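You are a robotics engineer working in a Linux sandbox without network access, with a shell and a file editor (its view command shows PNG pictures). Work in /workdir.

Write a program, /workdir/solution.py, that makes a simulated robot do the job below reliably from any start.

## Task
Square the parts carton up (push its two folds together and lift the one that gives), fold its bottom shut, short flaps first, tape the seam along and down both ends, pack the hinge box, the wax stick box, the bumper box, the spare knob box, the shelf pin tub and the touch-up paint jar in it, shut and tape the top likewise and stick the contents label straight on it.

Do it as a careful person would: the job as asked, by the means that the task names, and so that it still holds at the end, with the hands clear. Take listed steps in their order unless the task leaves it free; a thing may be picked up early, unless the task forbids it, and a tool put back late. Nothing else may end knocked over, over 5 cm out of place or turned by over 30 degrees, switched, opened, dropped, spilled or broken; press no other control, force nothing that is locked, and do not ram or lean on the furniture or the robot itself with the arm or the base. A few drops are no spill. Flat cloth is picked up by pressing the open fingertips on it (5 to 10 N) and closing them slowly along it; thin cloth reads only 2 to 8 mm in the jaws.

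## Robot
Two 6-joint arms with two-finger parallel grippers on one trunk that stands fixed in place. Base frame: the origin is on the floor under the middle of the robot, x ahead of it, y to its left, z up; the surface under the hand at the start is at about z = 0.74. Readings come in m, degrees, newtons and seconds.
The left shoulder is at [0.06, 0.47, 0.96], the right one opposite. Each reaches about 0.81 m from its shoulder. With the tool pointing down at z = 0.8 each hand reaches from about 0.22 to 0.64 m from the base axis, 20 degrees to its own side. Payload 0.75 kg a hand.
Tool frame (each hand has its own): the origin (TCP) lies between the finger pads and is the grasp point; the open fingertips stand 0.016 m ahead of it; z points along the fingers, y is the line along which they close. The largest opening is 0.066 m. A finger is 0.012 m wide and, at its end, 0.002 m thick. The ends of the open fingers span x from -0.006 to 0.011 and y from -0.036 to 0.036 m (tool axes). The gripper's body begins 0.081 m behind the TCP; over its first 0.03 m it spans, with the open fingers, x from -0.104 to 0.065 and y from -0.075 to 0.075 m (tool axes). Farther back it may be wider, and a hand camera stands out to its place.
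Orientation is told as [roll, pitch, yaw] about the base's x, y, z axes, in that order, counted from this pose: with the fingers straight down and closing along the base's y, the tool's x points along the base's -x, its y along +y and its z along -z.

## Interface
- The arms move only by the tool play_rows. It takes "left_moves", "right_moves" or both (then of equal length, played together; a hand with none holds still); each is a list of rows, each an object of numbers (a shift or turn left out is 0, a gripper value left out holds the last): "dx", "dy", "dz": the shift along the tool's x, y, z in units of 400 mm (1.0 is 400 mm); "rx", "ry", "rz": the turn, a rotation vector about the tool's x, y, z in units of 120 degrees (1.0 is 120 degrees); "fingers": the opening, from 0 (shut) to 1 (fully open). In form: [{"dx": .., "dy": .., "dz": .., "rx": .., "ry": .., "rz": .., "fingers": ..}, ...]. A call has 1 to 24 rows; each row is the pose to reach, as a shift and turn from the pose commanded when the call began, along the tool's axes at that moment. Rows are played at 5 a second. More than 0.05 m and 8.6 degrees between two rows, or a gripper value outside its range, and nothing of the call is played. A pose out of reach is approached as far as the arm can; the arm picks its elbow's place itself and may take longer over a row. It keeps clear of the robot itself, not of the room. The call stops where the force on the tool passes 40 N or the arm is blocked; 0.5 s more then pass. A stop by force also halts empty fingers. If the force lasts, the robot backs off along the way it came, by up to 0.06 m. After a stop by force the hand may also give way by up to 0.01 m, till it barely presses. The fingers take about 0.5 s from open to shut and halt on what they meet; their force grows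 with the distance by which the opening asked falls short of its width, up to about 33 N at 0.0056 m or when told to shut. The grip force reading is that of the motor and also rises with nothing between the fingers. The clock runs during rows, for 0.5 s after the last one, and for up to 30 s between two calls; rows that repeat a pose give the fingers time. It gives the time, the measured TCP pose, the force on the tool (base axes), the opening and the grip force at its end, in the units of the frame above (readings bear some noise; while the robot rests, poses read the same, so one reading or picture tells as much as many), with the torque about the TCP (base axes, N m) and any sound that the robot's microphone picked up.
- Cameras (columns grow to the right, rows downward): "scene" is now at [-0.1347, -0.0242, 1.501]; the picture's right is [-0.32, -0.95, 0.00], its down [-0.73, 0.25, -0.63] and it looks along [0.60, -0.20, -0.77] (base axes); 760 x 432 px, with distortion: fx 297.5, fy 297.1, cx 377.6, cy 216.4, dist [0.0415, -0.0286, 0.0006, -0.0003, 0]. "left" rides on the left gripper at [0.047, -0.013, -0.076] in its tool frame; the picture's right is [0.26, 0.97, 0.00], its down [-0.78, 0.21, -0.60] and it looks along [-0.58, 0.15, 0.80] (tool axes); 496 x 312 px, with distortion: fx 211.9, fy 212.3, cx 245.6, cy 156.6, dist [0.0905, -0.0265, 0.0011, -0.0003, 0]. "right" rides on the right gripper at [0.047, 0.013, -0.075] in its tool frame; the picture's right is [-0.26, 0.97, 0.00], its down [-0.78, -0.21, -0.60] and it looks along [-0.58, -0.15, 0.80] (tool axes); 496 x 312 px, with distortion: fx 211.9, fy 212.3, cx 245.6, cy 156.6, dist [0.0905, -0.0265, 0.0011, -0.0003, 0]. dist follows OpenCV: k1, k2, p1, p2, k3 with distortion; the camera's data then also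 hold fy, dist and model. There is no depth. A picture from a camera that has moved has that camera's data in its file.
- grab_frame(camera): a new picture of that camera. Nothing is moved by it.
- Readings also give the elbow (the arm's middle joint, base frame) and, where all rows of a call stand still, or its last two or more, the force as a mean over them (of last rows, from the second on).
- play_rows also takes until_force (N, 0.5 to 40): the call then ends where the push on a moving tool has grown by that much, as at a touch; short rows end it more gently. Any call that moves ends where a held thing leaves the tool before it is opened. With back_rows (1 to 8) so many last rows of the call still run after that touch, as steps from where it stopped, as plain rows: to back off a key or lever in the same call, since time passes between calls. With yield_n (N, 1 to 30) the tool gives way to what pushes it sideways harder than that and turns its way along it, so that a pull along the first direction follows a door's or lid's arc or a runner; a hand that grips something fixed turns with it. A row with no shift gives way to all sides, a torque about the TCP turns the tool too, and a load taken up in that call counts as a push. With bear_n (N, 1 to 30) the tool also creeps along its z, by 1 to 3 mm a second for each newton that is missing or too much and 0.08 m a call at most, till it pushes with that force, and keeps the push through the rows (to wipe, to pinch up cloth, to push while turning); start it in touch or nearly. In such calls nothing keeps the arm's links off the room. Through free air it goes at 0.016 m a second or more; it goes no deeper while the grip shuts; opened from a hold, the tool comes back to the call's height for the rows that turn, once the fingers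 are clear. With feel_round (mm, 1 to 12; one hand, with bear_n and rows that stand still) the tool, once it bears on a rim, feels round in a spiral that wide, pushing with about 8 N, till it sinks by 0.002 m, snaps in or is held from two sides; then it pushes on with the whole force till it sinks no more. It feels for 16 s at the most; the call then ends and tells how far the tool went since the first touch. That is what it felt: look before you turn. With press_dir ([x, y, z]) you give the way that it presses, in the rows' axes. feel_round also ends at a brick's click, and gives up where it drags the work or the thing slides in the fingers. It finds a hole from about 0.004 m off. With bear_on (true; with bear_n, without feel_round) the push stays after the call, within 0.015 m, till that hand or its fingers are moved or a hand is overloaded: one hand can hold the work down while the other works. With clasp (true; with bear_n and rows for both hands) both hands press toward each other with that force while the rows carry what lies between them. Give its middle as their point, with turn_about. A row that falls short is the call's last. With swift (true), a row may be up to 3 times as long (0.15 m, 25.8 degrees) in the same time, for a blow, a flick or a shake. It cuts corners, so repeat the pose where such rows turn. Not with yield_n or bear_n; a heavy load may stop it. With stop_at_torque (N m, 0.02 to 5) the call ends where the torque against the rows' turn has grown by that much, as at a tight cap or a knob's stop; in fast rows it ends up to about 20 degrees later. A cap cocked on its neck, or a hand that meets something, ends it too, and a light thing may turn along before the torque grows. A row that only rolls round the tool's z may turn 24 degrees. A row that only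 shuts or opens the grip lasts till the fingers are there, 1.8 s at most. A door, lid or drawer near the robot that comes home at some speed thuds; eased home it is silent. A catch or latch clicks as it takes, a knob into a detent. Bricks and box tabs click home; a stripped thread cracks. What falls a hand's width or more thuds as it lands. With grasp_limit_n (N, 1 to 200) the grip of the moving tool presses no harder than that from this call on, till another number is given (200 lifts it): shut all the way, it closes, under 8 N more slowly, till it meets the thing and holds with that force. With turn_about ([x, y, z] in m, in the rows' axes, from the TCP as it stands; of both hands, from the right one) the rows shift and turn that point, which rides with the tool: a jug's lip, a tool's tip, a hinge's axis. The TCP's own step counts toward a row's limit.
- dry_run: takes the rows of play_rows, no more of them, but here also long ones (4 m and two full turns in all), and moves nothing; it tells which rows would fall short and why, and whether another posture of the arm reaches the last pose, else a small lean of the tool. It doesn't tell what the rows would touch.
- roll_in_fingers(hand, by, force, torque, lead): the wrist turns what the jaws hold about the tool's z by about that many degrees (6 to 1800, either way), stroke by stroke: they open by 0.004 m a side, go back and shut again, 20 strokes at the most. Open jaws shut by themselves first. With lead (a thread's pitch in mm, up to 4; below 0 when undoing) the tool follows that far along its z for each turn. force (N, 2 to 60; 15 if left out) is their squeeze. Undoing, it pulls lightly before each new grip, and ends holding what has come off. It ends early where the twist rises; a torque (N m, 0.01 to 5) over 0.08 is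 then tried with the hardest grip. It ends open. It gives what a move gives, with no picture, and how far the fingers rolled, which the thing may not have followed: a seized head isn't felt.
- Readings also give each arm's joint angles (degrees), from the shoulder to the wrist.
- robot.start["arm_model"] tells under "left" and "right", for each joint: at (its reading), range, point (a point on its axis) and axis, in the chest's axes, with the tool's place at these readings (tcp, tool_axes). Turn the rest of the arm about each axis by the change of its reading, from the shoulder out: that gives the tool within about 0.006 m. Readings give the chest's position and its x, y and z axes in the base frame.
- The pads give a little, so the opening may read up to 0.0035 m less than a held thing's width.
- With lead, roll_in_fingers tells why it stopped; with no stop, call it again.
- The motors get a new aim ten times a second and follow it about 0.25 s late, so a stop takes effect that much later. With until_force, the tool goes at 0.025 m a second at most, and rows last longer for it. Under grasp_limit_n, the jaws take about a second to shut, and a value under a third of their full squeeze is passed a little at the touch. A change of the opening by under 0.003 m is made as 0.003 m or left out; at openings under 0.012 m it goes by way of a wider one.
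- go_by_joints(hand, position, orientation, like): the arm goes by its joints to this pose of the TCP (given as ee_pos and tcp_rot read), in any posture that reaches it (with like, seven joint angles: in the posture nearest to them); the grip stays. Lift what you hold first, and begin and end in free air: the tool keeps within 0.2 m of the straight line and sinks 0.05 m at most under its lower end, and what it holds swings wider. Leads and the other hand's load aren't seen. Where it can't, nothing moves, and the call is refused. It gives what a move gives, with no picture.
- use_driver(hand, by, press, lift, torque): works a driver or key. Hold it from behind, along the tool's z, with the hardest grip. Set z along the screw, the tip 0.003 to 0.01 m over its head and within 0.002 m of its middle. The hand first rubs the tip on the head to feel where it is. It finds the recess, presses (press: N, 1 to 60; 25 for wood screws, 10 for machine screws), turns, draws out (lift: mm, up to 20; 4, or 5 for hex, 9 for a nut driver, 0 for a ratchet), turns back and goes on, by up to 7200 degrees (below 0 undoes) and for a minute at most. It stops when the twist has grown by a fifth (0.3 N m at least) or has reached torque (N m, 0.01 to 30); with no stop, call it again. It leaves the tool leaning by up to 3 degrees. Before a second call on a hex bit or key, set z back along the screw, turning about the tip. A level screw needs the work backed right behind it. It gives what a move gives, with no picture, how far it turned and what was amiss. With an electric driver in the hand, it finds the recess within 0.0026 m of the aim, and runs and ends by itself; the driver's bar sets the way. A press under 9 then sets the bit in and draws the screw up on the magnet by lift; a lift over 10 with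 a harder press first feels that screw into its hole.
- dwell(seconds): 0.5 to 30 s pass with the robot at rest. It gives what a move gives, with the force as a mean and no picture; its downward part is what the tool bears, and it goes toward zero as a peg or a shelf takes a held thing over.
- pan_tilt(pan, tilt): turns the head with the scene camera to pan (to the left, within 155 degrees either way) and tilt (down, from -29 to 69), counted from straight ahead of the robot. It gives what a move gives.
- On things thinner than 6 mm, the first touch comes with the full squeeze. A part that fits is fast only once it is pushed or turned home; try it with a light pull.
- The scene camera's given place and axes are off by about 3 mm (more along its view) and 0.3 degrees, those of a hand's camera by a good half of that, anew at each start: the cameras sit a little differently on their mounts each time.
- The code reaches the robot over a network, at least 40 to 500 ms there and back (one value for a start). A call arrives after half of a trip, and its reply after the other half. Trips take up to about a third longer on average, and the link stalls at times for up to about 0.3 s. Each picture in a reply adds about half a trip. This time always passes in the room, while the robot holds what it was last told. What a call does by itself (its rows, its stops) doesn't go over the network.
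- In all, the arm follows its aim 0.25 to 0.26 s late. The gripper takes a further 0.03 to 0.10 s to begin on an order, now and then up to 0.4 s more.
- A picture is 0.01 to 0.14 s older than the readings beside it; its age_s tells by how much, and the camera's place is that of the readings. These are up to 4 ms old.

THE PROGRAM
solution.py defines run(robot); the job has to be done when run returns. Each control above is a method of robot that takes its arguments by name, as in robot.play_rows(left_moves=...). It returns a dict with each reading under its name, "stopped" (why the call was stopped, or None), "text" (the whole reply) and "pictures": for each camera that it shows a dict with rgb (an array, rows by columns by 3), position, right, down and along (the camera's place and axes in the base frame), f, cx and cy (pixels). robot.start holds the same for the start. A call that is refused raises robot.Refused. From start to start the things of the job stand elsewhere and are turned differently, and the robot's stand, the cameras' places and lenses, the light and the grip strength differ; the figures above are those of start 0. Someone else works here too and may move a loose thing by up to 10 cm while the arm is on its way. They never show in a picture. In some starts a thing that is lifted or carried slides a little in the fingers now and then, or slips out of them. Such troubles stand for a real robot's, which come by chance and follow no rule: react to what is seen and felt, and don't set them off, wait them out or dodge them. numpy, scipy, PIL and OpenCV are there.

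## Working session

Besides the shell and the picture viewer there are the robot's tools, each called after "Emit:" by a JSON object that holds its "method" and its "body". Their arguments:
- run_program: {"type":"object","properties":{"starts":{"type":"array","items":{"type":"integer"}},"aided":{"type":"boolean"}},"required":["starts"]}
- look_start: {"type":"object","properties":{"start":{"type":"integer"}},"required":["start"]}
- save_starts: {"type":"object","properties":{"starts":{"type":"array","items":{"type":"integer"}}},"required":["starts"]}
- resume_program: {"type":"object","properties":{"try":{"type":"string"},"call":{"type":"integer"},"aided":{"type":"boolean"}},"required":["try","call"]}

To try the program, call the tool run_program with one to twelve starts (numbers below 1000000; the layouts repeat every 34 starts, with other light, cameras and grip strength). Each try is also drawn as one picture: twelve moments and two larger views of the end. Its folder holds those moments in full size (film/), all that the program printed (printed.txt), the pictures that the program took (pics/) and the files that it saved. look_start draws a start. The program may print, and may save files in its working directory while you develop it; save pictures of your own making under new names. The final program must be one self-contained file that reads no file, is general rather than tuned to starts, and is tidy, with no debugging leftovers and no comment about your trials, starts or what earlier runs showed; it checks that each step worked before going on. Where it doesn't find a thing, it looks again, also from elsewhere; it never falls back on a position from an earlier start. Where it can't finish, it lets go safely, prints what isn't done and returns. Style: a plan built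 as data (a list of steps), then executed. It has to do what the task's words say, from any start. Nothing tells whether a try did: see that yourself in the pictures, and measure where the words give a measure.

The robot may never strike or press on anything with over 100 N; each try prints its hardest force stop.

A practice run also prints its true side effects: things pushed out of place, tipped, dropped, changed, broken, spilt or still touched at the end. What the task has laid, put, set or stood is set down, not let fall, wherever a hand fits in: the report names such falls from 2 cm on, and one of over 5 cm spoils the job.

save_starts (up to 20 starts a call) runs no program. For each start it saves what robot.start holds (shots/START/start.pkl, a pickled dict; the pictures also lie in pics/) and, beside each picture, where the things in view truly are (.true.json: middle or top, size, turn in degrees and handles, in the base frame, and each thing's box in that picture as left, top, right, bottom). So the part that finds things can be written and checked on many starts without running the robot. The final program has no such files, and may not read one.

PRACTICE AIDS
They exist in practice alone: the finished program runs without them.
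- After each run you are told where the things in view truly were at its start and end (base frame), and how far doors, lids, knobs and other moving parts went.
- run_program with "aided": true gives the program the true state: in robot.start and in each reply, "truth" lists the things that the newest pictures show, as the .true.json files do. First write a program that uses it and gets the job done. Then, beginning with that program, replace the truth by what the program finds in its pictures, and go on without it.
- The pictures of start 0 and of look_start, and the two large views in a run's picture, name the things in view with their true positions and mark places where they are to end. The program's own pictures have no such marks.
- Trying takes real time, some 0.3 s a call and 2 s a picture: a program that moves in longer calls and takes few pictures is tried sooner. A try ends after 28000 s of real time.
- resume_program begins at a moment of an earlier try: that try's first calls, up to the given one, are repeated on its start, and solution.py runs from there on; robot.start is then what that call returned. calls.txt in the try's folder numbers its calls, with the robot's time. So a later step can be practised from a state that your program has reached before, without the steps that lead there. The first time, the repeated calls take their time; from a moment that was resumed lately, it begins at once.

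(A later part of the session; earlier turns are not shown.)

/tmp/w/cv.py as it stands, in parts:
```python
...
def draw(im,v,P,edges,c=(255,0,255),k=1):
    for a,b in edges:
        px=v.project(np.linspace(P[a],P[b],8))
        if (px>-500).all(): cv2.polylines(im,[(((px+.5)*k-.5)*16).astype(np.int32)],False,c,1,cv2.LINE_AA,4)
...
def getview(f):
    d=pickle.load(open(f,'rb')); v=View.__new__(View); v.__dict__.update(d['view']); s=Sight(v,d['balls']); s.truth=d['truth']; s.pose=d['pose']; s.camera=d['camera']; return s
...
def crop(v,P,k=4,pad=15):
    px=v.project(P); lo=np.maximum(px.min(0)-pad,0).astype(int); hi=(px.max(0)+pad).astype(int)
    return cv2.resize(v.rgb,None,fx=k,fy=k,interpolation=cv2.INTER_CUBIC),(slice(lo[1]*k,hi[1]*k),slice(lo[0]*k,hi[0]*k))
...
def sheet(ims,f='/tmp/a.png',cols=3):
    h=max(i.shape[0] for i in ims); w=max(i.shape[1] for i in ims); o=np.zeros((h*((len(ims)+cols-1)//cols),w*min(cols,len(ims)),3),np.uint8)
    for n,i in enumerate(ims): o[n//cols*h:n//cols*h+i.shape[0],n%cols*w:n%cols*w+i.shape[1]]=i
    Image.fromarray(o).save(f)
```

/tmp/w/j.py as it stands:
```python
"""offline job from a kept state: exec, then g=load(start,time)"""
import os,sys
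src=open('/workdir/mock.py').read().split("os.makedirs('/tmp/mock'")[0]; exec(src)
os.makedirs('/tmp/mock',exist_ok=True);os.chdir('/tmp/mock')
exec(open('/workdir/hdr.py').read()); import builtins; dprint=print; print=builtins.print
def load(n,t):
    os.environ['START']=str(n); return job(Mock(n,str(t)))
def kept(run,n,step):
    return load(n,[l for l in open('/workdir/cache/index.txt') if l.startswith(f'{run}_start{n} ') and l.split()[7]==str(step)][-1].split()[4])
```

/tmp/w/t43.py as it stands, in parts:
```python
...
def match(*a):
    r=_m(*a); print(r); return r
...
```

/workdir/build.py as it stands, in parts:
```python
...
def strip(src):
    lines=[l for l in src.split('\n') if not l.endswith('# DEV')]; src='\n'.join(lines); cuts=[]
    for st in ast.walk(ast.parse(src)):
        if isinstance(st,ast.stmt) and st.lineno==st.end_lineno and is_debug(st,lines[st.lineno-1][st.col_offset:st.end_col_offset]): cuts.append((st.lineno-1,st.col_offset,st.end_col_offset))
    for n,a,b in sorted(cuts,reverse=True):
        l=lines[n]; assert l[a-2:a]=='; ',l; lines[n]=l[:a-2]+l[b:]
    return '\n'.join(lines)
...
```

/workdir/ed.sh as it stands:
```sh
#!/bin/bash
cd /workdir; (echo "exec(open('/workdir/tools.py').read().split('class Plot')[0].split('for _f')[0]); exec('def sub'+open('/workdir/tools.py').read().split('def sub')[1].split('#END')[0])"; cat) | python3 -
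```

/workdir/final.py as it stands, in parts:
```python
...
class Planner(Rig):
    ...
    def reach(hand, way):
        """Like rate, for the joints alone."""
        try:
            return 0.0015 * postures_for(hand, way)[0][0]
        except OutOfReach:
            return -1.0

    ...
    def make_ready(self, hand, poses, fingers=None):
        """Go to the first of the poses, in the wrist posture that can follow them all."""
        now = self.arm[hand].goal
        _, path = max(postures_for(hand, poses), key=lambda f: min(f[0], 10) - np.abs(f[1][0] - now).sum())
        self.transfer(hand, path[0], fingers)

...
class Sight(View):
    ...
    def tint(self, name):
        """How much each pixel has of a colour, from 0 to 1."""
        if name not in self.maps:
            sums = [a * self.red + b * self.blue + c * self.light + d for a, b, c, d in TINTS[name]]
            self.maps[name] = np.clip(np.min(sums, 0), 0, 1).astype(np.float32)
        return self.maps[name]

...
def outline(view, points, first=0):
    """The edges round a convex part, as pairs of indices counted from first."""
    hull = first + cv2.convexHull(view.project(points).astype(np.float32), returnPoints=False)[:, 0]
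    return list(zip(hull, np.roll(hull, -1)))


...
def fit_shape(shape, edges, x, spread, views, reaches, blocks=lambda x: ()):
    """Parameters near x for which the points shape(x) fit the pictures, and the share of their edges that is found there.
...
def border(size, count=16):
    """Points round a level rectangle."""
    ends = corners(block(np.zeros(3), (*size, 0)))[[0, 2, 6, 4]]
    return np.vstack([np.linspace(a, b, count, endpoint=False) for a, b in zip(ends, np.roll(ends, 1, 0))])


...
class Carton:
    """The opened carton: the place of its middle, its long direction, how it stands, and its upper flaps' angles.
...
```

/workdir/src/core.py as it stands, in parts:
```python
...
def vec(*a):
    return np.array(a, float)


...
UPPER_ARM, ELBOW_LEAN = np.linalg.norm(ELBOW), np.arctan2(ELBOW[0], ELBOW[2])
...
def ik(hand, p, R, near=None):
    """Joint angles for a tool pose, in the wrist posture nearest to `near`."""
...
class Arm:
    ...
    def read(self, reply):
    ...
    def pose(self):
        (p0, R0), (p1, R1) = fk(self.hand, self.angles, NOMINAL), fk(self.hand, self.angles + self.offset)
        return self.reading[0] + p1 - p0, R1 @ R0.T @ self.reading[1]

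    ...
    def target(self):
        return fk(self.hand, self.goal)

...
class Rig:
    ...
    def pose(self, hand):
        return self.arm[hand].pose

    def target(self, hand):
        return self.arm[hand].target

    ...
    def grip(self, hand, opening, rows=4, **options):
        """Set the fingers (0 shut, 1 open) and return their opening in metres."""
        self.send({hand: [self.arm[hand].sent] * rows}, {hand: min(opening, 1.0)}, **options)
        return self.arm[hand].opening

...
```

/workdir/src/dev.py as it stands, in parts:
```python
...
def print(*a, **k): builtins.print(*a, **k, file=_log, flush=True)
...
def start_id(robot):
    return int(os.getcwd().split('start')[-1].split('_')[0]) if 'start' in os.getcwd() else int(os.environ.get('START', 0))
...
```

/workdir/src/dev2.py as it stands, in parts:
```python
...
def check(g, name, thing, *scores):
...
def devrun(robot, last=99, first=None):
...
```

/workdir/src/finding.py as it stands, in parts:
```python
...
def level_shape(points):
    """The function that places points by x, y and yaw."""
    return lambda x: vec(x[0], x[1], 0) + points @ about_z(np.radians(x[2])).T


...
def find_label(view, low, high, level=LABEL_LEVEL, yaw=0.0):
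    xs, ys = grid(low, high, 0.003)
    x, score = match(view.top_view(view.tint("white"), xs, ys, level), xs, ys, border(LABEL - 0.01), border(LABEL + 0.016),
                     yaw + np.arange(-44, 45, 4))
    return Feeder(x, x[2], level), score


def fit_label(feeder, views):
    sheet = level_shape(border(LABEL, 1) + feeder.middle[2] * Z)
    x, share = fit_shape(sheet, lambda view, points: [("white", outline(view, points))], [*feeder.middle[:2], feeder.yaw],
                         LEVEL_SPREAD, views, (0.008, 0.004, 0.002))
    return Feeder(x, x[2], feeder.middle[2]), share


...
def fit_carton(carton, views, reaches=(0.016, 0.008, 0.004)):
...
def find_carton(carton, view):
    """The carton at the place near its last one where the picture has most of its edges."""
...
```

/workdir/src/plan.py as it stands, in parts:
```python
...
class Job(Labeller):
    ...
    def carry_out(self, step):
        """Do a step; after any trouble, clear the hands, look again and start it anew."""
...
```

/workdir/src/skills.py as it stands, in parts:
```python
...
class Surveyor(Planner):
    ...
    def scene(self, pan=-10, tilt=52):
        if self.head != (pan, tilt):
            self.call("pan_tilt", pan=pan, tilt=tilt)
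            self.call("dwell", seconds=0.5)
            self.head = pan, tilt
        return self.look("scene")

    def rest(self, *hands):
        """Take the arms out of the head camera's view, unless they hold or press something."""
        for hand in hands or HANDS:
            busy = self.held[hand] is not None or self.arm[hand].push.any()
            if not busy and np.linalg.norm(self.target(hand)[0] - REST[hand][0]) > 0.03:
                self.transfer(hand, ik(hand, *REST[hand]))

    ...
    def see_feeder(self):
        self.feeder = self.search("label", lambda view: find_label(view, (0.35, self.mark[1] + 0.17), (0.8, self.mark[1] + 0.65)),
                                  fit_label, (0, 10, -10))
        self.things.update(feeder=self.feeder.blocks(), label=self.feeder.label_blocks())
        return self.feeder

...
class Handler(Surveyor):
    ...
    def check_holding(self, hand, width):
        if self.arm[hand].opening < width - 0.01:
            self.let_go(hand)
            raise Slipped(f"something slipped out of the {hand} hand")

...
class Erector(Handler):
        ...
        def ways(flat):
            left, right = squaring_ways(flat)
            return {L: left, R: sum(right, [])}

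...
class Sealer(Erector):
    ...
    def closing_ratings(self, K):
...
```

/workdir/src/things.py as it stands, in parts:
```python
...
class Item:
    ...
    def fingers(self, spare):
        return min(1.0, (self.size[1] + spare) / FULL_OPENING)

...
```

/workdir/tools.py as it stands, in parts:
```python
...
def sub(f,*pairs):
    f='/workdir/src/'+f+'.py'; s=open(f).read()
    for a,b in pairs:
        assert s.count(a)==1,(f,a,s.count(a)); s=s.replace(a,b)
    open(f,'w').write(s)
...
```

View /tmp/a.png

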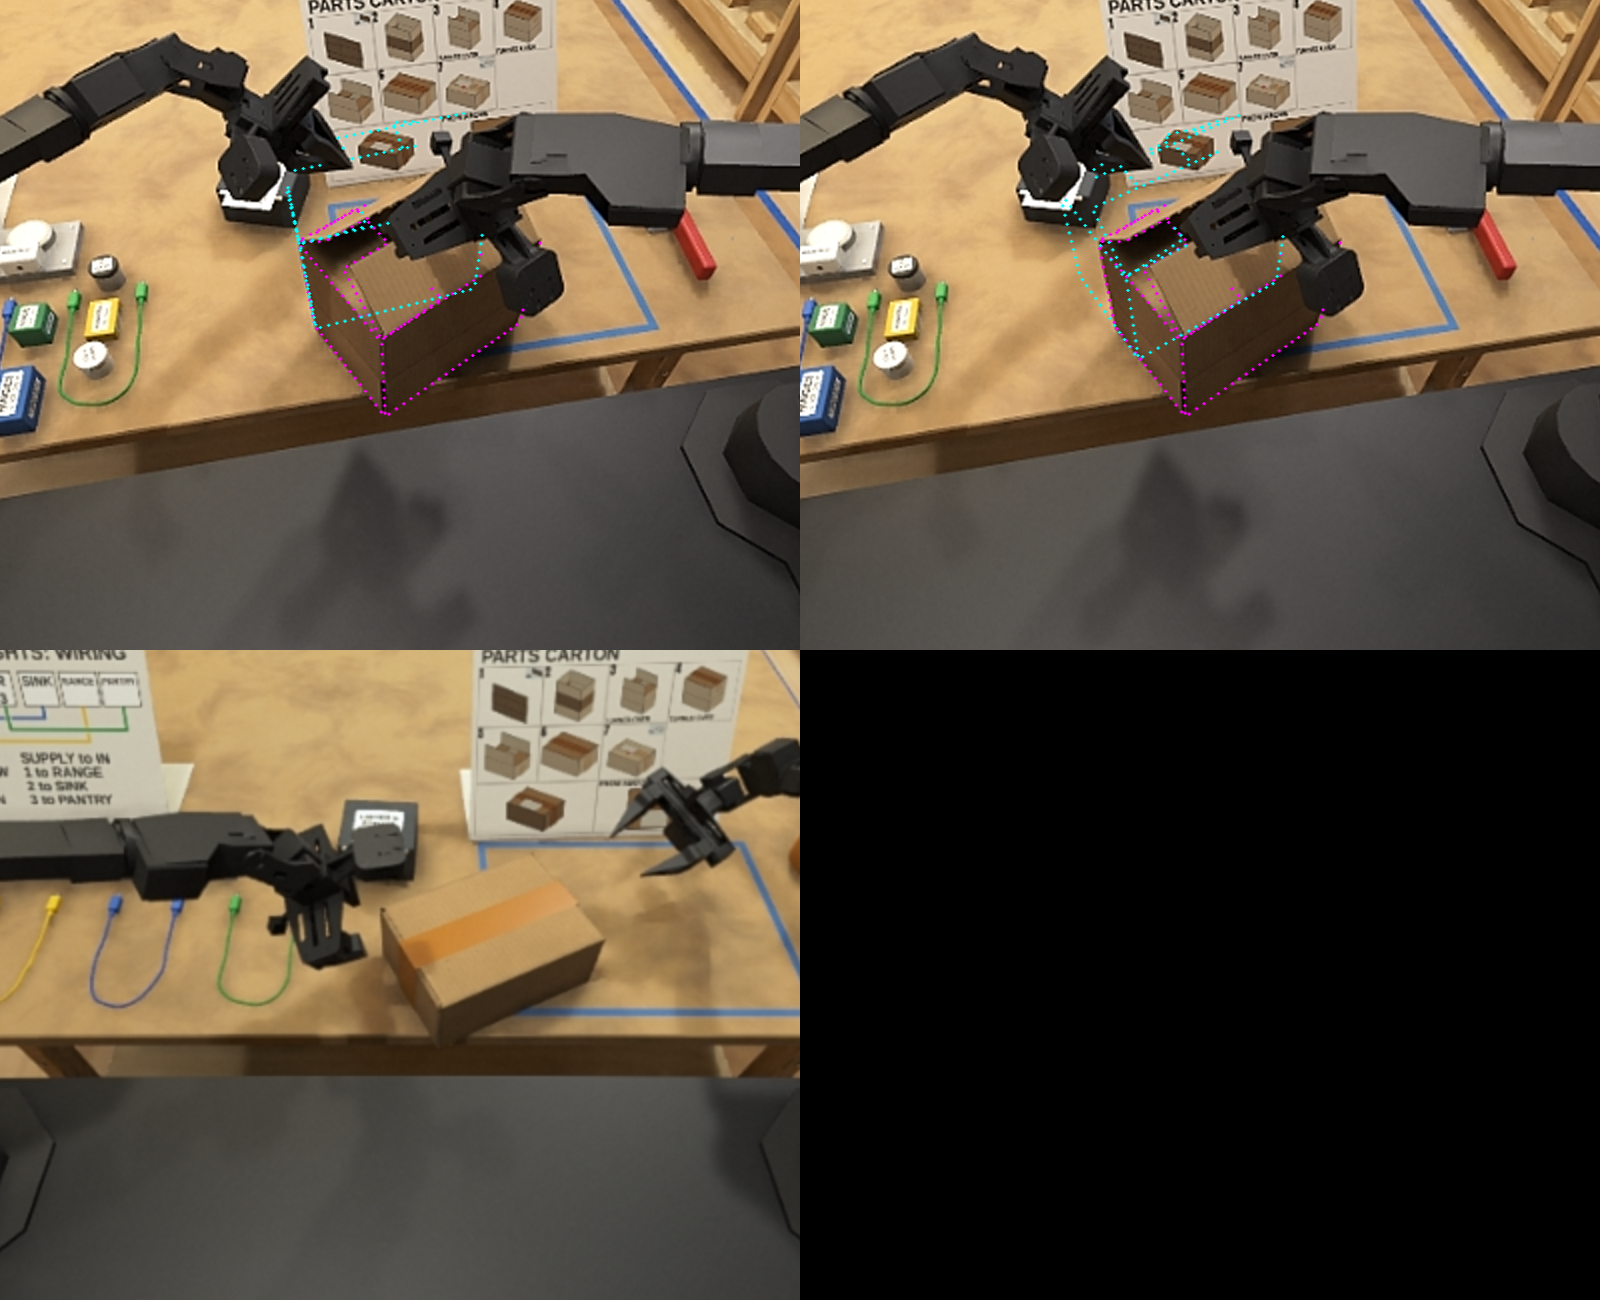

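```bash
cd /workdir && cat > /tmp/w/t50.py <<'E'
import re,glob,collections,numpy as np
D=collections.defaultdict(list)
for f in glob.glob('/workdir/runs/08[4-7]_start*/log.txt'):
    for l in open(f):
        m=re.match(r'#\d+ see (label on the carton|label|tape gun|flat carton) (.*)\[(\S+)\s+(\S+)\s*\]$',l)
        if m: D[m[1]].append((float(m[3]),float(m[4]),m[2].strip(),f.split('/')[3]))
for k,v in D.items():
    v.sort(key=lambda a:a[0]+a[1]); print(k,len(v)); 
    for a in v[:9]: print('   ',a)
    print('   median',np.median([a[:2] for a in v],0))
S=[]
for f in glob.glob('/workdir/runs/087_start*/log.txt'):
    for l in open(f):
        m=re.match(r'#\d+ see carton (.*)\[(\S+)\s*\]$',l)
        if m: S.append((float(m[2]),m[1][:100],f.split('/')[3]))
S.sort(); print(len(S)); [print(s) for s in S[:14]]
E
python3 /tmp/w/t50.py; cat > /tmp/w/t49.py <<'E'
exec(open('/tmp/w/cv.py').read())
v=getview('/workdir/runs/087_start15/views/0815s.pkl'); K=Carton((.405,-.122),-64,UPRIGHT,(90,90)); top=K.at(0,0,.002)
lab,sc=find_label(v,top-.12,top+.12,top[2],K.yaw); f,s=fit_label(lab,[v]); print(lab.middle,lab.yaw,f.middle,f.yaw,s)
P=level_shape(border(LABEL,1)+f.middle[2]*Z)([*f.middle[:2],f.yaw])
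im,sl=crop(v,P,8,20); draw(im,v,P,outline(v,P),k=8)
t=cv2.resize((v.tint('white')*255).astype(np.uint8),None,fx=8,fy=8,interpolation=cv2.INTER_NEAREST)
sheet([im[sl],np.dstack([t]*3)[sl]])
E
python3 /tmp/w/t49.py
```

```text
label 84
    (0.36, 0.17, '[ 241. -108.] 5', '084_start6')
    (0.41, 0.15, '[ 130. -147.] -1', '087_start15')
    (0.56, 0.35, '[ 206. -202.] 9', '084_start2')
    (0.57, 0.5, '[ 145. -133.] 3', '087_start8')
    (0.47, 0.61, '[  47. -175.] 7', '087_start14')
    (0.58, 0.61, '[143. -12.] -2', '087_start7')
    (0.51, 0.85, '[31. -0.] 1', '085_start13')
    (0.51, 0.9, '[31. -1.] 1', '085_start13')
    (0.74, 0.74, '[-1. -2.] -0', '087_start15')
   median [0.74 1.  ]
tape gun 110
    (0.55, 0.5, '[15. -8.] -13', '087_start1')
    (0.55, 0.5, '[ 7. -4.] -12', '087_start1')
    (0.54, 0.53, '[15. -8.] -13', '087_start1')
    (0.55, 0.53, '[14. -7.] -13', '087_start1')
    (0.56, 0.53, '[ 4. -2.] -11', '087_start1')
    (0.56, 0.53, '[ 8. -3.] -12', '087_start1')
    (0.55, 0.55, '[ 7. -4.] -12', '087_start1')
    (0.56, 0.55, '[15. -6.] -13', '087_start1')
    (0.55, 0.58, '[15. -7.] -13', '087_start1')
   median [0.83 0.98]
flat carton 343
    (0.22, 0.34, 'at [ 0.271 -0.144] -89.5', '085_start8')
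    (0.22, 0.35, 'at [ 0.272 -0.145] -89.3', '085_start8')
    (0.23, 0.35, 'at [ 0.271 -0.145] -89.4', '085_start8')
    (0.23, 0.35, 'at [ 0.271 -0.145] -89.4', '085_start8')
    (0.23, 0.35, 'at [ 0.272 -0.146] -89.3', '085_start8')
    (0.22, 0.37, 'at [ 0.271 -0.147] -89.3', '085_start8')
    (0.23, 0.37, 'at [ 0.272 -0.143] -89.5', '085_start8')
    (0.23, 0.37, 'at [ 0.271 -0.144] -89.5', '085_start8')
    (0.22, 0.39, 'at [ 0.271 -0.145] -89.4', '085_start8')
   median [0.46 0.96]
label on the carton 12
    (0.91, 0.54, '', '087_start15')
    (0.92, 0.54, '', '087_start15')
    (0.92, 0.56, '', '087_start15')
    (0.88, 0.63, '', '087_start7')
    (0.93, 0.81, '', '087_start15')
    (0.93, 0.82, '', '087_start14')
    (0.93, 0.96, '', '087_start5')
    (0.94, 1.0, '', '087_start3')
    (0.94, 1.0, '', '087_start11')
   median [0.93 0.89]
631
(0.58, 'at [ 0.382 -0.275] -88.5 sh 51 fl [-3. 16.] ', '087_start12')
(0.58, 'at [ 0.384 -0.276] -88.5 sh 52 fl [-3. 14.] ', '087_start12')
(0.61, 'at [ 0.371 -0.27 ] -86.8 sh 63 fl [ 6. 21.] ', '087_start1')
(0.62, 'at [ 0.374 -0.272] -86.6 sh 67 fl [ 5. 19.] ', '087_start1')
(0.63, 'at [ 0.396 -0.261] -85.6 sh 49 fl [  2. -10.] err [ 6. 17. 50.] 1.0 sh -39.0 true 0 0 0 ', '087_start1')
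(0.63, 'at [ 0.396 -0.261] -86.6 sh 47 fl [-3. -8.] err [ 6. 18. 53.] -0.0 sh -41.5 true 0 0 0 ', '087_start1')
(0.64, 'at [ 0.402 -0.273] -88.8 sh 49 fl [-2. -9.] err [ 5. 14. 50.] 1.1 sh -38.6 true 0 -0 0 ', '087_start12')
(0.66, 'at [ 0.386 -0.289] -90.4 sh 53 fl [-2.  2.] err [ 2. 12. 46.] -0.5 sh -34.9 true 0 -0 0 ', '087_start12')
(0.67, 'at [ 0.392 -0.287] -90.2 sh 48 fl [-1. -7.] err [ 8. 15. 52.] -0.3 sh -40.4 true 0 -0 ', '087_start12')
(0.68, 'at [ 0.372 -0.286] -90.0 sh 65 fl [ 0. 22.] err [-25.   1.  30.] -0.3 sh -23.1 true 0 -0 0 ', '087_start12')
(0.7, 'at [ 0.399 -0.286] -87.8 sh 49 fl [ 0. -8.] err [ 6. 16. 51.] -0.8 sh -39.3 true 0 0 0 ', '087_start1')
(0.74, 'at [ 0.388 -0.287] -89.5 sh 48 fl [-5. -9.] err [ 4. 15. 51.] 0.4 sh -39.7 true 0 -0 0 ', '087_start12')
(0.74, 'at [ 0.399 -0.28 ] -85.9 sh 47 fl [ 3. -7.] err [ 6. 18. 52.] 1.3 sh -40.6 true 0 0 0 ', '087_start1')
(0.74, 'at [ 0.4   -0.284] -87.0 sh 48 fl [ 0. -8.] err [ 7. 18. 52.] -0.0 sh -40.4 true 0 0 0 ', '087_start1')
[ 0.45   -0.101   0.8445] -64.0 [ 0.4466 -0.1003  0.8445] -64.19216124318318 0.6296296296296297
```

View /tmp/a.png

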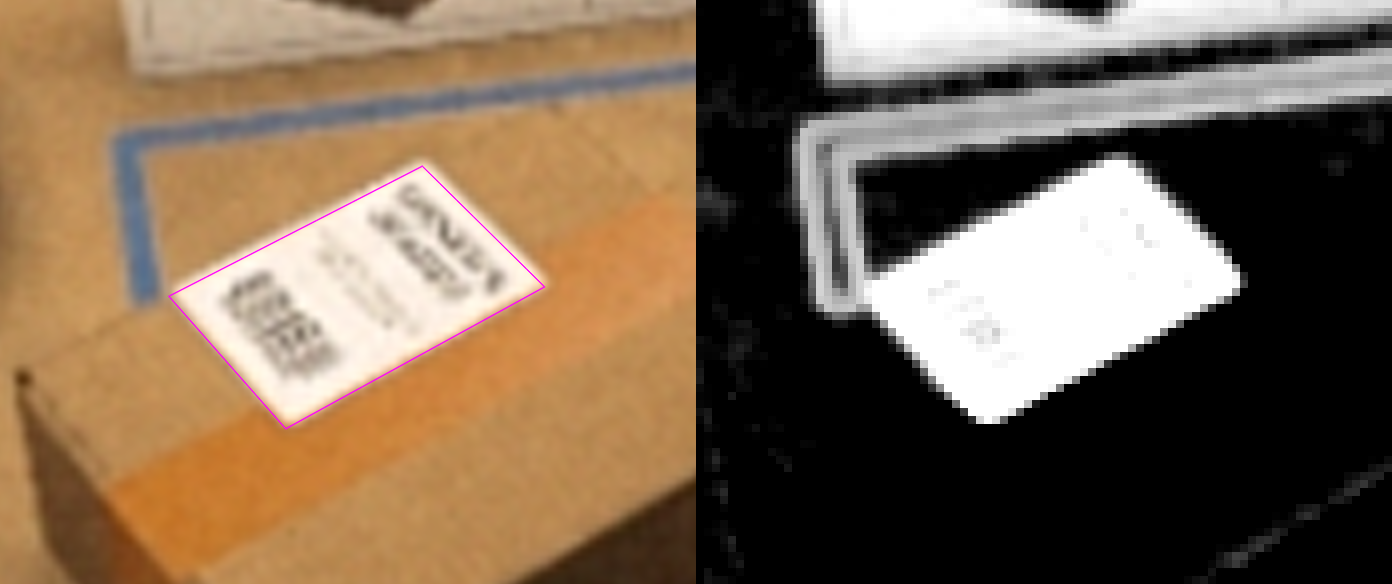

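```bash
cd /workdir && ./ed.sh <<'E'
sub('finding',('''    sheet = level_shape(border(LABEL, 1) + feeder.middle[2] * Z)
    x, share = fit_shape(sheet, lambda view, points: [("white", outline(view, points))], [*feeder.middle[:2], feeder.yaw],
                         LEVEL_SPREAD, views, (0.008, 0.004, 0.002))
''','''    def sheet(x):
        """A bright label looks a little larger than it is."""
        return level_shape(border(LABEL + x[3], 1) + feeder.middle[2] * Z)(x)

    x, share = fit_shape(sheet, lambda view, points: [("white", outline(view, points))], [*feeder.middle[:2], feeder.yaw, 0.002],
                         vec(*LEVEL_SPREAD, 0.001), views, (0.008, 0.004, 0.002))
'''))
sub('skills',('''        for pan in pans:
            view = self.scene(pan)
            thing, score = find(view)''','''        for pan, least in zip(pans, (0.72, 0.66, 0.6)):
            view = self.scene(pan)
            thing, score = find(view)'''),
('if score > 0.3 and share > 0.6:','if score > 0.3 and share > least:'),
('''        for pan in (-10, -10, 5, -25):
            view = self.scene(pan)
            carton, share = fit_carton(self.carton, [view])
            if share < 0.85:
                carton, share = max((carton, share), find_carton(self.carton, view), key=lambda fit: fit[1])
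            check(self, "carton", carton, share)  # DEV
            if share > 0.8:
''','''        for pan, least in ((-10, 0.8), (-10, 0.8), (5, 0.78), (-25, 0.76)):
            view = self.scene(pan)
            carton, share = fit_carton(self.carton, [view])
            if share < 0.85:
                other, its_share = find_carton(self.carton, view)
                if its_share > share + 0.1 * (np.linalg.norm(other.centre - carton.centre) > 0.02):
                    carton, share = other, its_share
            check(self, "carton", carton, share)  # DEV
            if share > least:
'''),
('''            if all(np.linalg.norm(ways(thing)[hand][0][0] - planned[hand][0][0]) < 0.012 for hand in planned):
                return thing
''','''            if all(np.linalg.norm(ways(thing)[hand][0][0] - planned[hand][0][0]) < 0.012 for hand in planned):
                for hand in planned:
                    if np.linalg.norm(self.target(hand)[0] - planned[hand][0][0]) > 0.02:
                        self.make_ready(hand, planned[hand], fingers[hand])
                return thing
'''),
('''            return
        self.see_feeder()
''','''            return
        self.rest()
        self.see_feeder()
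'''),
('''        yield self.reach(R, way) - 0.005
''','''        yield self.reach(R, way) - 0.005
        yield 0.001 * (min(np.degrees(ik(R, *pose[:2])[2] - ELBOW_LEAN) for pose in way) - 42)
'''),
('''    def closing_ratings(self, K):
''','''    def closing_ratings(self, K):
        """Among other things the elbow should stay bent: in a stretched arm, the joints' friction reads as a great force."""
'''))
sub('ways',('[(-0.134, -0.014, end, twist / 2, (5, 0)), (-0.134','[(-0.134, -0.007, end, twist / 2, (5, 0)), (-0.134'),
('[(-0.155, -tail, end - 5, twist), (-0.16, -0.025, 50, twist / 2), (-0.16, 0, 35), (-0.16, 0.03, 20), (-0.16, 0.07, 10)]',
 '[(-0.147, -tail, end - 10, twist), (-0.153, -0.03, 42, twist / 2), (-0.157, -0.005, 30), (-0.16, 0.03, 20), (-0.16, 0.07, 10)]'))
sub('dev2',('''            if not g.carry_out(s): print('FAILED', number); builtins.print('FAILED', s.what); break
''','''            if not g.carry_out(s):
                print('FAILED', number); builtins.print('FAILED', s.what)
                if s.vital: break
'''),("find_gun=lambda *a: (g.gun, 1),","find_gun=lambda *a: (g.gun, 1), find_fallen_gun=lambda *a: (g.gun, 1),"))
E
python3 /tmp/w/t49.py; python3 lint.py; cat solution.py | tail -5; T=60 python3 mock.py 13 559.1 2>&1 | tail -30
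```

```text
[ 0.45   -0.101   0.8445] -64.0 [ 0.4494 -0.1009  0.8445] -64.12305453019398 1.0
no attribute sum return errors(x), {camera: sum(g.sum() > 12 for g, shot in zip(good, shots) if s
lint done
for _f in ('core','world','cam','calib','vision','carton','things','finding','ways','skills','plan','dev','dev2'): exec(compile(open(f'/workdir/src/{_f}.py').read(),_f,'exec'))
def run(robot):
    devrun(robot)
Traceback (most recent call last):
  File "/workdir/mock.py", line 32, in <module>
    runpy.run_path('/workdir/solution.py')['run'](Mock(n,sys.argv[2] if len(sys.argv)>2 else None));print('mock ok');os.system('grep -v see log.txt|tail -${T:-25}|cut -c1-170')
    ~~~~~~~~~~~~~~~~~~~~~~~~~~~~~~~~~~~~~~~~~~~~~^^^^^^^^^^^^^^^^^^^^^^^^^^^^^^^^^^^^^^^^^^^^^^^^^^
  File "/workdir/solution.py", line 3, in run
    devrun(robot)
    ~~~~~~^^^^^^^
  File "dev2", line 90, in devrun
  File "plan", line 48, in carry_out
  File "plan", line 48, in <genexpr>
  File "plan", line 38, in attempt
  File "skills", line 584, in restore_gun
AttributeError: 'Gun' object has no attribute 'roll'
```

```bash
cd /workdir && echo "Gun.roll = 0" >> src/dev2.py && T=60 python3 mock.py 13 559.1 2>&1 | tail -22; cat src/things.py; cat src/dev.py
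```

```text
723 no truth
724 no truth
725 no truth
726 no truth
729 no truth
730 no truth
731 no truth
732 no truth
733 no truth
734 no truth
735 no truth
  tilt 10
  gun grip [0.056 0.    0.003] [0. 0. 0.] 1
  tilt 10
  tape [1, 1, 1, 1, 1, 1, 1]
  tape [1, 1, 1, 1, 1, 1, 1]
== 22 put the tape gun back t=-1 real 28
== 23 lay the label on t=-1 real 28
  label pivot 0 1
== 24 press the label on, straight t=-1 real 29
  label at [ 0.0553 -0.1605  0.    ] 0
mock ok


# ---------------------------------------------------------------- the other things of the job

HINGES, WAX, BUMPERS, KNOB, TUB, JAR = ("hinge box", "wax stick box", "bumper box", "spare knob box", "shelf pin tub",
                                        "touch-up paint jar")
ITEMS = {HINGES: ("blue", (0.078, 0.044, 0.040)), WAX: ("orange", (0.075, 0.032, 0.022)), BUMPERS: ("yellow", (0.062, 0.040, 0.020)),
         KNOB: ("green", (0.046, 0.042, 0.040)), TUB: ("grey", (0.041, 0.041, 0.034)), JAR: ("dark", (0.041, 0.041, 0.042))}


class Item:
    """A thing to pack: the middle of its underside and the direction of its length."""

    def __init__(self, name, foot, yaw, size=None):
        self.name, self.foot, self.yaw = name, np.array(foot, float), yaw
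        self.tint, self.round = ITEMS[name][0], name in (TUB, JAR)
        self.size = vec(*ITEMS[name][1]) if size is None else size

    def blocks(self):
        middle = self.foot + self.size[2] / 2 * Z
        if self.round:
            return [block(middle, self.size * [0.92, 0.38, 1], rot(Z, a)) for a in (0, 45, 90, 135)]
        return [block(middle, self.size, rot(Z, self.yaw))]

    def points(self):
        if self.round:
            return np.vstack([ring(self.foot, 0.019), ring(self.foot + self.size[2] * Z, 0.0205)])
        return corners(self.blocks()[0])

    def symmetries(self):
        turns = range(0, 360, 20) if self.round else range(0, 360, 90 if self.name == KNOB else 180)
        return [Item(self.name, self.foot, wrap(self.yaw + turn), self.size[[1, 0, 2]] if turn % 180 == 90 else self.size) for turn in turns]

    def fingers(self, spare):
        return min(1.0, (self.size[1] + spare) / FULL_OPENING)

    def grip(self, tilt, along=0.0):
        """Tool pose in the item's frame, closing across it and leaning back along it by tilt."""
        return vec(along, 0, max(0.0195, self.size[2] - 0.015)), rot(Y, -tilt) @ DOWN

    def balls(self, grip):
        r = min(self.size[1:]) / 2
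        reach = self.size / 2 - r
        centres = np.array([vec(x, y, self.size[2] / 2) for x in (-reach[0], 0, reach[0]) for y in (-reach[1], reach[1])])
        return np.column_stack([(centres - grip[0]) @ grip[1], np.full(len(centres), 1.15 * r)])


Berth = namedtuple("Berth", "first last across level tilts offset")
BERTHS = {WAX: Berth(-0.066, -0.079, 0.004, 0.007, (-12, -6), 0.0225), BUMPERS: Berth(0.072, 0.086, -0.008, 0.007, (36, 42), -0.016),
          HINGES: Berth(0.002, 0.002, -0.042, 0.006, (8, 14, 20), 0), JAR: Berth(-0.022, -0.022, 0.042, 0.005, (4, 11, 17), 0),
          TUB: Berth(0.044, 0.028, 0.042, 0.006, (20, 26), 0), KNOB: Berth(0.002, 0.002, -0.042, 0.046, (8, 14, 21), 0)}


def packing_grips(item):
    return [item.grip(tilt, BERTHS[item.name].offset) for tilt in BERTHS[item.name].tilts]


def square_grips(item):
    return [item.grip(tilt) for tilt in (0, 15, -15, 28, -28, 40, 50)]


def slanting_grips(item):
    """Grips for the edge of an arm's reach: the item rights itself between the fingers."""
    return [(p + abs(side) * 0.0002 * Z, rot(Z, turn) @ rot(X, side) @ axes)
            for p, axes in map(item.grip, (20, 35, 48, 60)) for turn in (-30, -15, 0, 15, 30) for side in (-14, 0, 14)]


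def placed(grip, origin, axes):
    """The tool pose for a grip on a thing whose frame has this origin and these axes."""
    return origin + axes @ grip[0], axes @ grip[1]


def raised(pose, by):
    return pose[0] + by * Z, pose[1]


LABEL, LABEL_LEVEL, LABEL_ACROSS = vec(0.114, 0.076), TABLE + 0.075, 0.044
PINCH = vec(-0.047, 0.013, 0)


class Feeder:
    """The label feeder, given by the middle of its label and the direction from the label's free edge inward."""

    def __init__(self, middle, yaw, level):
        self.middle, self.yaw, self.axes = vec(*middle[:2], level), yaw, rot(Z, yaw)

    def blocks(self):
        return [block(self.middle + self.axes @ vec(0.026, 0, -0.0375), (0.12, 0.12, 0.075), self.axes)]

    def label_blocks(self):
        return [block(self.middle, (*LABEL, 0.002), self.axes)]


ROLLER, HUB, RIM, GUN_LEVEL = vec(0.2355, -0.0348, 0), vec(0.128, 0.0286, 0.024), vec(0.128, 0.0795, -0.029), TABLE + 0.029
GUN_RED = np.vstack([ring(HUB, 0.0353)] + [corners(block((0.0075, 0, 0), (0.1245, *size))) for size in ((0.018, 0.027), (0.011, 0.034))])
GUN_ROLL = np.vstack([ring(HUB * [1, 1, side], 0.0525) for side in (1, -1)])
GUN_HULL = np.vstack([GUN_ROLL * [1, 1, 0.029 / 0.024], GUN_RED[18:], corners(block(ROLLER, (0.025, 0.025, 0.05)))])
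GUN_GRIP = (vec(0.056, 0, 0.003), aim(0, 90, 180))
GUN_BALLS = np.array([(x, 0, 0, 0.018) for x in np.linspace(-0.05, 0.08, 6)]
                     + [(*(HUB * [1, 1, 0] + 0.025 * heading(a)), 0.03) for a in range(0, 360, 60)]
                     + [(0.2376, -0.0348, z, 0.0125) for z in (-0.016, 0, 0.016)] + [(0.2, -0.02, 0, 0.02)])


def in_tool(balls, grip):
    return np.column_stack([(balls[:, :3] - grip[0]) @ grip[1], balls[:, 3]])


GUN_HELD = in_tool(GUN_BALLS, GUN_GRIP)


class Gun:
    """The tape gun on the bench: the middle of its handle, the direction from there toward the roller, and its roll about that.

    It belongs on its side, at roll 0; after a fall it may stand on either rim or lie on its other side."""

    def __init__(self, handle, yaw, roll=0):
        self.yaw, self.roll = yaw, roll
        self.axes = rot(Z, yaw) @ rot(Y, -np.interp(roll, [-110, -90, -70, 70, 90, 110], [0, 21, 0, 0, 7, 0])) @ rot(X, roll)
        self.handle = vec(*handle[:2], TABLE - (GUN_HULL @ self.axes[2]).min())

    def at(self, points):
        return self.handle + points @ self.axes.T

    def blocks(self):
        return [block(self.handle + self.axes @ centre, size, self.axes)
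                for centre, size in ((vec(0.01, 0, 0), (0.14, 0.02, 0.036)), (vec(0.165, 0.017, 0), (0.17, 0.125, 0.058)))]
import builtins, pickle, os, json, glob, time, warnings
warnings.simplefilter('ignore')
np.set_printoptions(precision=4, suppress=True, linewidth=170)
_log = open('log.txt', 'w')
def print(*a, **k): builtins.print(*a, **k, file=_log, flush=True)
TRUTH = {}
_call = Rig.call
def _dev_call(self, name, **kw):
    self.n = getattr(self, 'n', 0) + 1
    try: r = _call(self, name, **kw)
    except self.robot.Refused as e:
        print('   >> REFUSED', self.n, name, str(e)[:200], np.round(kw.get('like', [])), np.degrees(self.arm[kw.get('hand', 'left')].angles).round()); raise
    self.fresh = {t['name'].replace('parts carton ', ''): t for t in r.get('truth', []) or []}
    TRUTH.update(self.fresh)
    if 'left_ee_pos' in r:
        odd = [l for l in r["text"].split("\n") if not l.startswith(("time_s", "left_", "right_", "chest", "head", "left joints", "right joints", "truth", "stops so far"))]
        if odd: print("   >>", self.n, [o[:150] for o in odd])
    return r
Rig.call = _dev_call
def carton(g, tag=''):
    T = g.fresh; s = f'#{g.n} {tag} '
    if 'parts carton' in T: t = T['parts carton']; s += f"C{t['centre']} y{t['yaw']:.0f} t{t['tilt']} "
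    for n, t in sorted(T.items(), key=lambda a: a[0].split()[1:]):
        if 'now' in t and (abs(t['now']) > 2.5 or 'wall' in n) and not (n == 'back wall' and 'left wall' in T): s += ''.join(w[0] for w in n.split()[:2]) + f"={t['now']:.0f} "
    print(s)
def show(g, h, tag=''):
    a = g.arm[h]
    print(f"#{g.n} {tag} {h[0]} p{a.pose[0].round(3)} e{((a.pose[0] - a.target[0]) * 1000).round(0)} dq{np.degrees(a.q - a.goal).round(1)} F{a.force.round(0)} o{a.opening}")
def start_id(robot):
    return int(os.getcwd().split('start')[-1].split('_')[0]) if 'start' in os.getcwd() else int(os.environ.get('START', 0))
def flat_frame():
    """A = middle of left fold on the table, u = along walls to the right fold, a = toward the top flaps"""
    f = TRUTH['front bottom flap']; u = -unit(f['axis']); a = unit(np.cross(Z, u))
    m = np.array(f['pivot']) + 0.051 * a; m[2] = TABLE
    return m - 0.12 * u, u, a
def watch(g, n=8, dt=0.5):
    for k in range(n): g.call('dwell', seconds=dt); carton(g, f"t={g.reply['time_s']:.1f}")
def keepview(g, cam, name):
    v = g.look(cam); pickle.dump(v.__dict__, open(f'view_{name}.pkl', 'wb')); return v
def box_truth(g, say=True):
    """centre, u (left->right wall), a (bottom->top), m (front->back wall) from whatever is in view"""
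    T = g.fresh; th = np.radians(next((T[n]['now'] if n != 'back wall' else 180 - T[n]['now'] for n in ('left wall', 'right wall', 'back wall') if n in T), 90))
    e = 0.1725 * vec(np.cos(th), 0, np.sin(th)); P, Q = [], []
    mid = {'front': -e / 2, 'back': e / 2, 'left': vec(-0.1225, 0, 0), 'right': vec(0.1225, 0, 0)}
    for n, t in T.items():
        w = n.split()
        if n == 'parts carton': P.append(mid['front']); Q.append(t['centre'])
        elif w[-1] == 'wall': P.append(mid[w[0]]); Q.append(t['centre'])
        elif w[-1] == 'flap': P.append(mid[w[0]] + vec(0, (0.051 if w[0] in ('front', 'back') else 0.047) * (1 if w[1] == 'top' else -1), 0)); Q.append(t['pivot'])
    if len(P) < 3 and say: return
    P, Q = np.array(P), np.array(Q); r, res = Rotation.align_vectors(Q - Q.mean(0), P - P.mean(0)); R = r.as_matrix()
    c = Q.mean(0) - R @ P.mean(0)
    if say: print(f'   box c{c.round(3)} u{R[:,0].round(2)} a{R[:,1].round(2)} th{np.degrees(th):.0f} n{len(P)} res{res*1000:.1f}')
    return c, R[:, 0], R[:, 1], R[:, 2], np.degrees(th)
_follow = Rig.follow
def _dev_follow(self, paths, *a, **k):
    n = len(next(iter(paths.values()))); gap = 1
    for i in range(n):
        B = [self.balls(h, paths[h][i] if h in paths else None) for h in HANDS]; gap = min(gap, gap_between(*B))
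        B = [self.balls(h, paths[h][i] if h in paths else None, as_read=True) for h in HANDS]
        gap = min(gap, gap_between(*B) + .008, *[gap_to(b, stacked(ROBOT_BLOCKS[:1])) + .004 for b in B])
    m = min(joint_margin(q) for p in paths.values() for q in p)
    if gap < 0.012 or m < 4:
        s = f'   !! call {self.n + 1} gap {gap * 1000:.0f} margin {m:.0f}'; print(s)
        if self.reply['time_s'] < 0: builtins.print(s)
    return _follow(self, paths, *a, **k)
Rig.follow = _dev_follow
def true_grip(g, grip):
    """tool pose in the gun frame, from truth"""
    t = g.fresh.get('red tape gun')
    if not t: return grip
    p, T = g.pose(R); G = T @ grip[1].T; d = G.T @ (np.array(t['centre']) - t['handles'][0])
    G = G @ rot(Y, -np.degrees(np.arctan2(d[2], d[0])))
    o = (np.array(t['handles'][0]) + t['centre'] - G @ vec(.0934, .017, 0)) / 2
    new = G.T @ (p - o), G.T @ T; new[0][1] = 0
    print('   true  ', new[0].round(4), turn_of(new[1] @ GUN_GRIP[1].T).round(1)); return new
def gun_true(g, K, grip):
    """roller (along, across, up) in the carton frame and lean, from truth"""
    t = g.fresh.get('red tape gun')
    if not t: return 'no truth'
    p, T = g.pose(R); G = T @ grip[1].T; d = unit(np.array(t['centre']) - t['handles'][0]); d0 = G @ unit(vec(.0934, .017, 0))
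    G = Rotation.align_vectors([d], [d0])[0].as_matrix() @ G
    r = np.array(t['centre']) + G @ (ROLLER - [.0934, .017, 0]) - K.at(0, 0)
    return f"r({r @ K.along * 1000:.0f},{r @ K.across * 1000:.0f},{r[2] * 1000:.0f}) lean {np.degrees(np.arctan2(G[:, 0] @ K.along, -G[2, 0])):.0f} e{((p - g.target(R)[0]) @ np.column_stack([K.along, K.across, Z]) * 1000).round(0)} F{(g.arm[R].force @ np.column_stack([K.along, K.across, Z])).round(0)} o{g.arm[R].opening}"
def top_picture(g, K, name='top.png'):
    v = g.look('scene'); xs = np.arange(-.16, .16, .0005); cs = np.arange(-.1, .1, .0005)
    P = K.at(0, 0) + xs[None, :, None] * K.along + cs[::-1, None, None] * K.across + .002 * Z
    im = v.sample(v.rgb, v.project(P)).copy(); cv2.imwrite(name, im[..., ::-1])
```

```bash
cd /workdir && cat hdr.py - > solution.py <<'E'
def run(robot):
    case = {35: ('lift', 1), 37: ('start', 1), 39: ('mid', 1), 41: ('end', 1), 43: ('start', 2), 45: ('lift', 2)}.get(start_id(None))
    seen = {}
    def drop(g, where):
        seen[where] = seen.get(where, 0) + 1
        if case == (where, seen[where]):
            print('INJECT', case); g.grip(R, 1); g.grip(R, 0); g.check_holding(R, 0.022)
    take, roll = Sealer.take_gun, Sealer.roll
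    def take2(g): take(g); drop(g, 'lift')
    def roll2(g, K, a, b):
        drop(g, 'mid' if a else 'start'); roll(g, K, a, b)
        if a: drop(g, 'end')
    Sealer.take_gun, Sealer.roll = take2, roll2
    devrun(robot)
E
T=3 python3 mock.py 13 559.1 2>&1 | tail -3
```

```text
== 24 press the label on, straight t=-1 real 27
  label at [ 0.0553 -0.1605  0.    ] 0
mock ok
```

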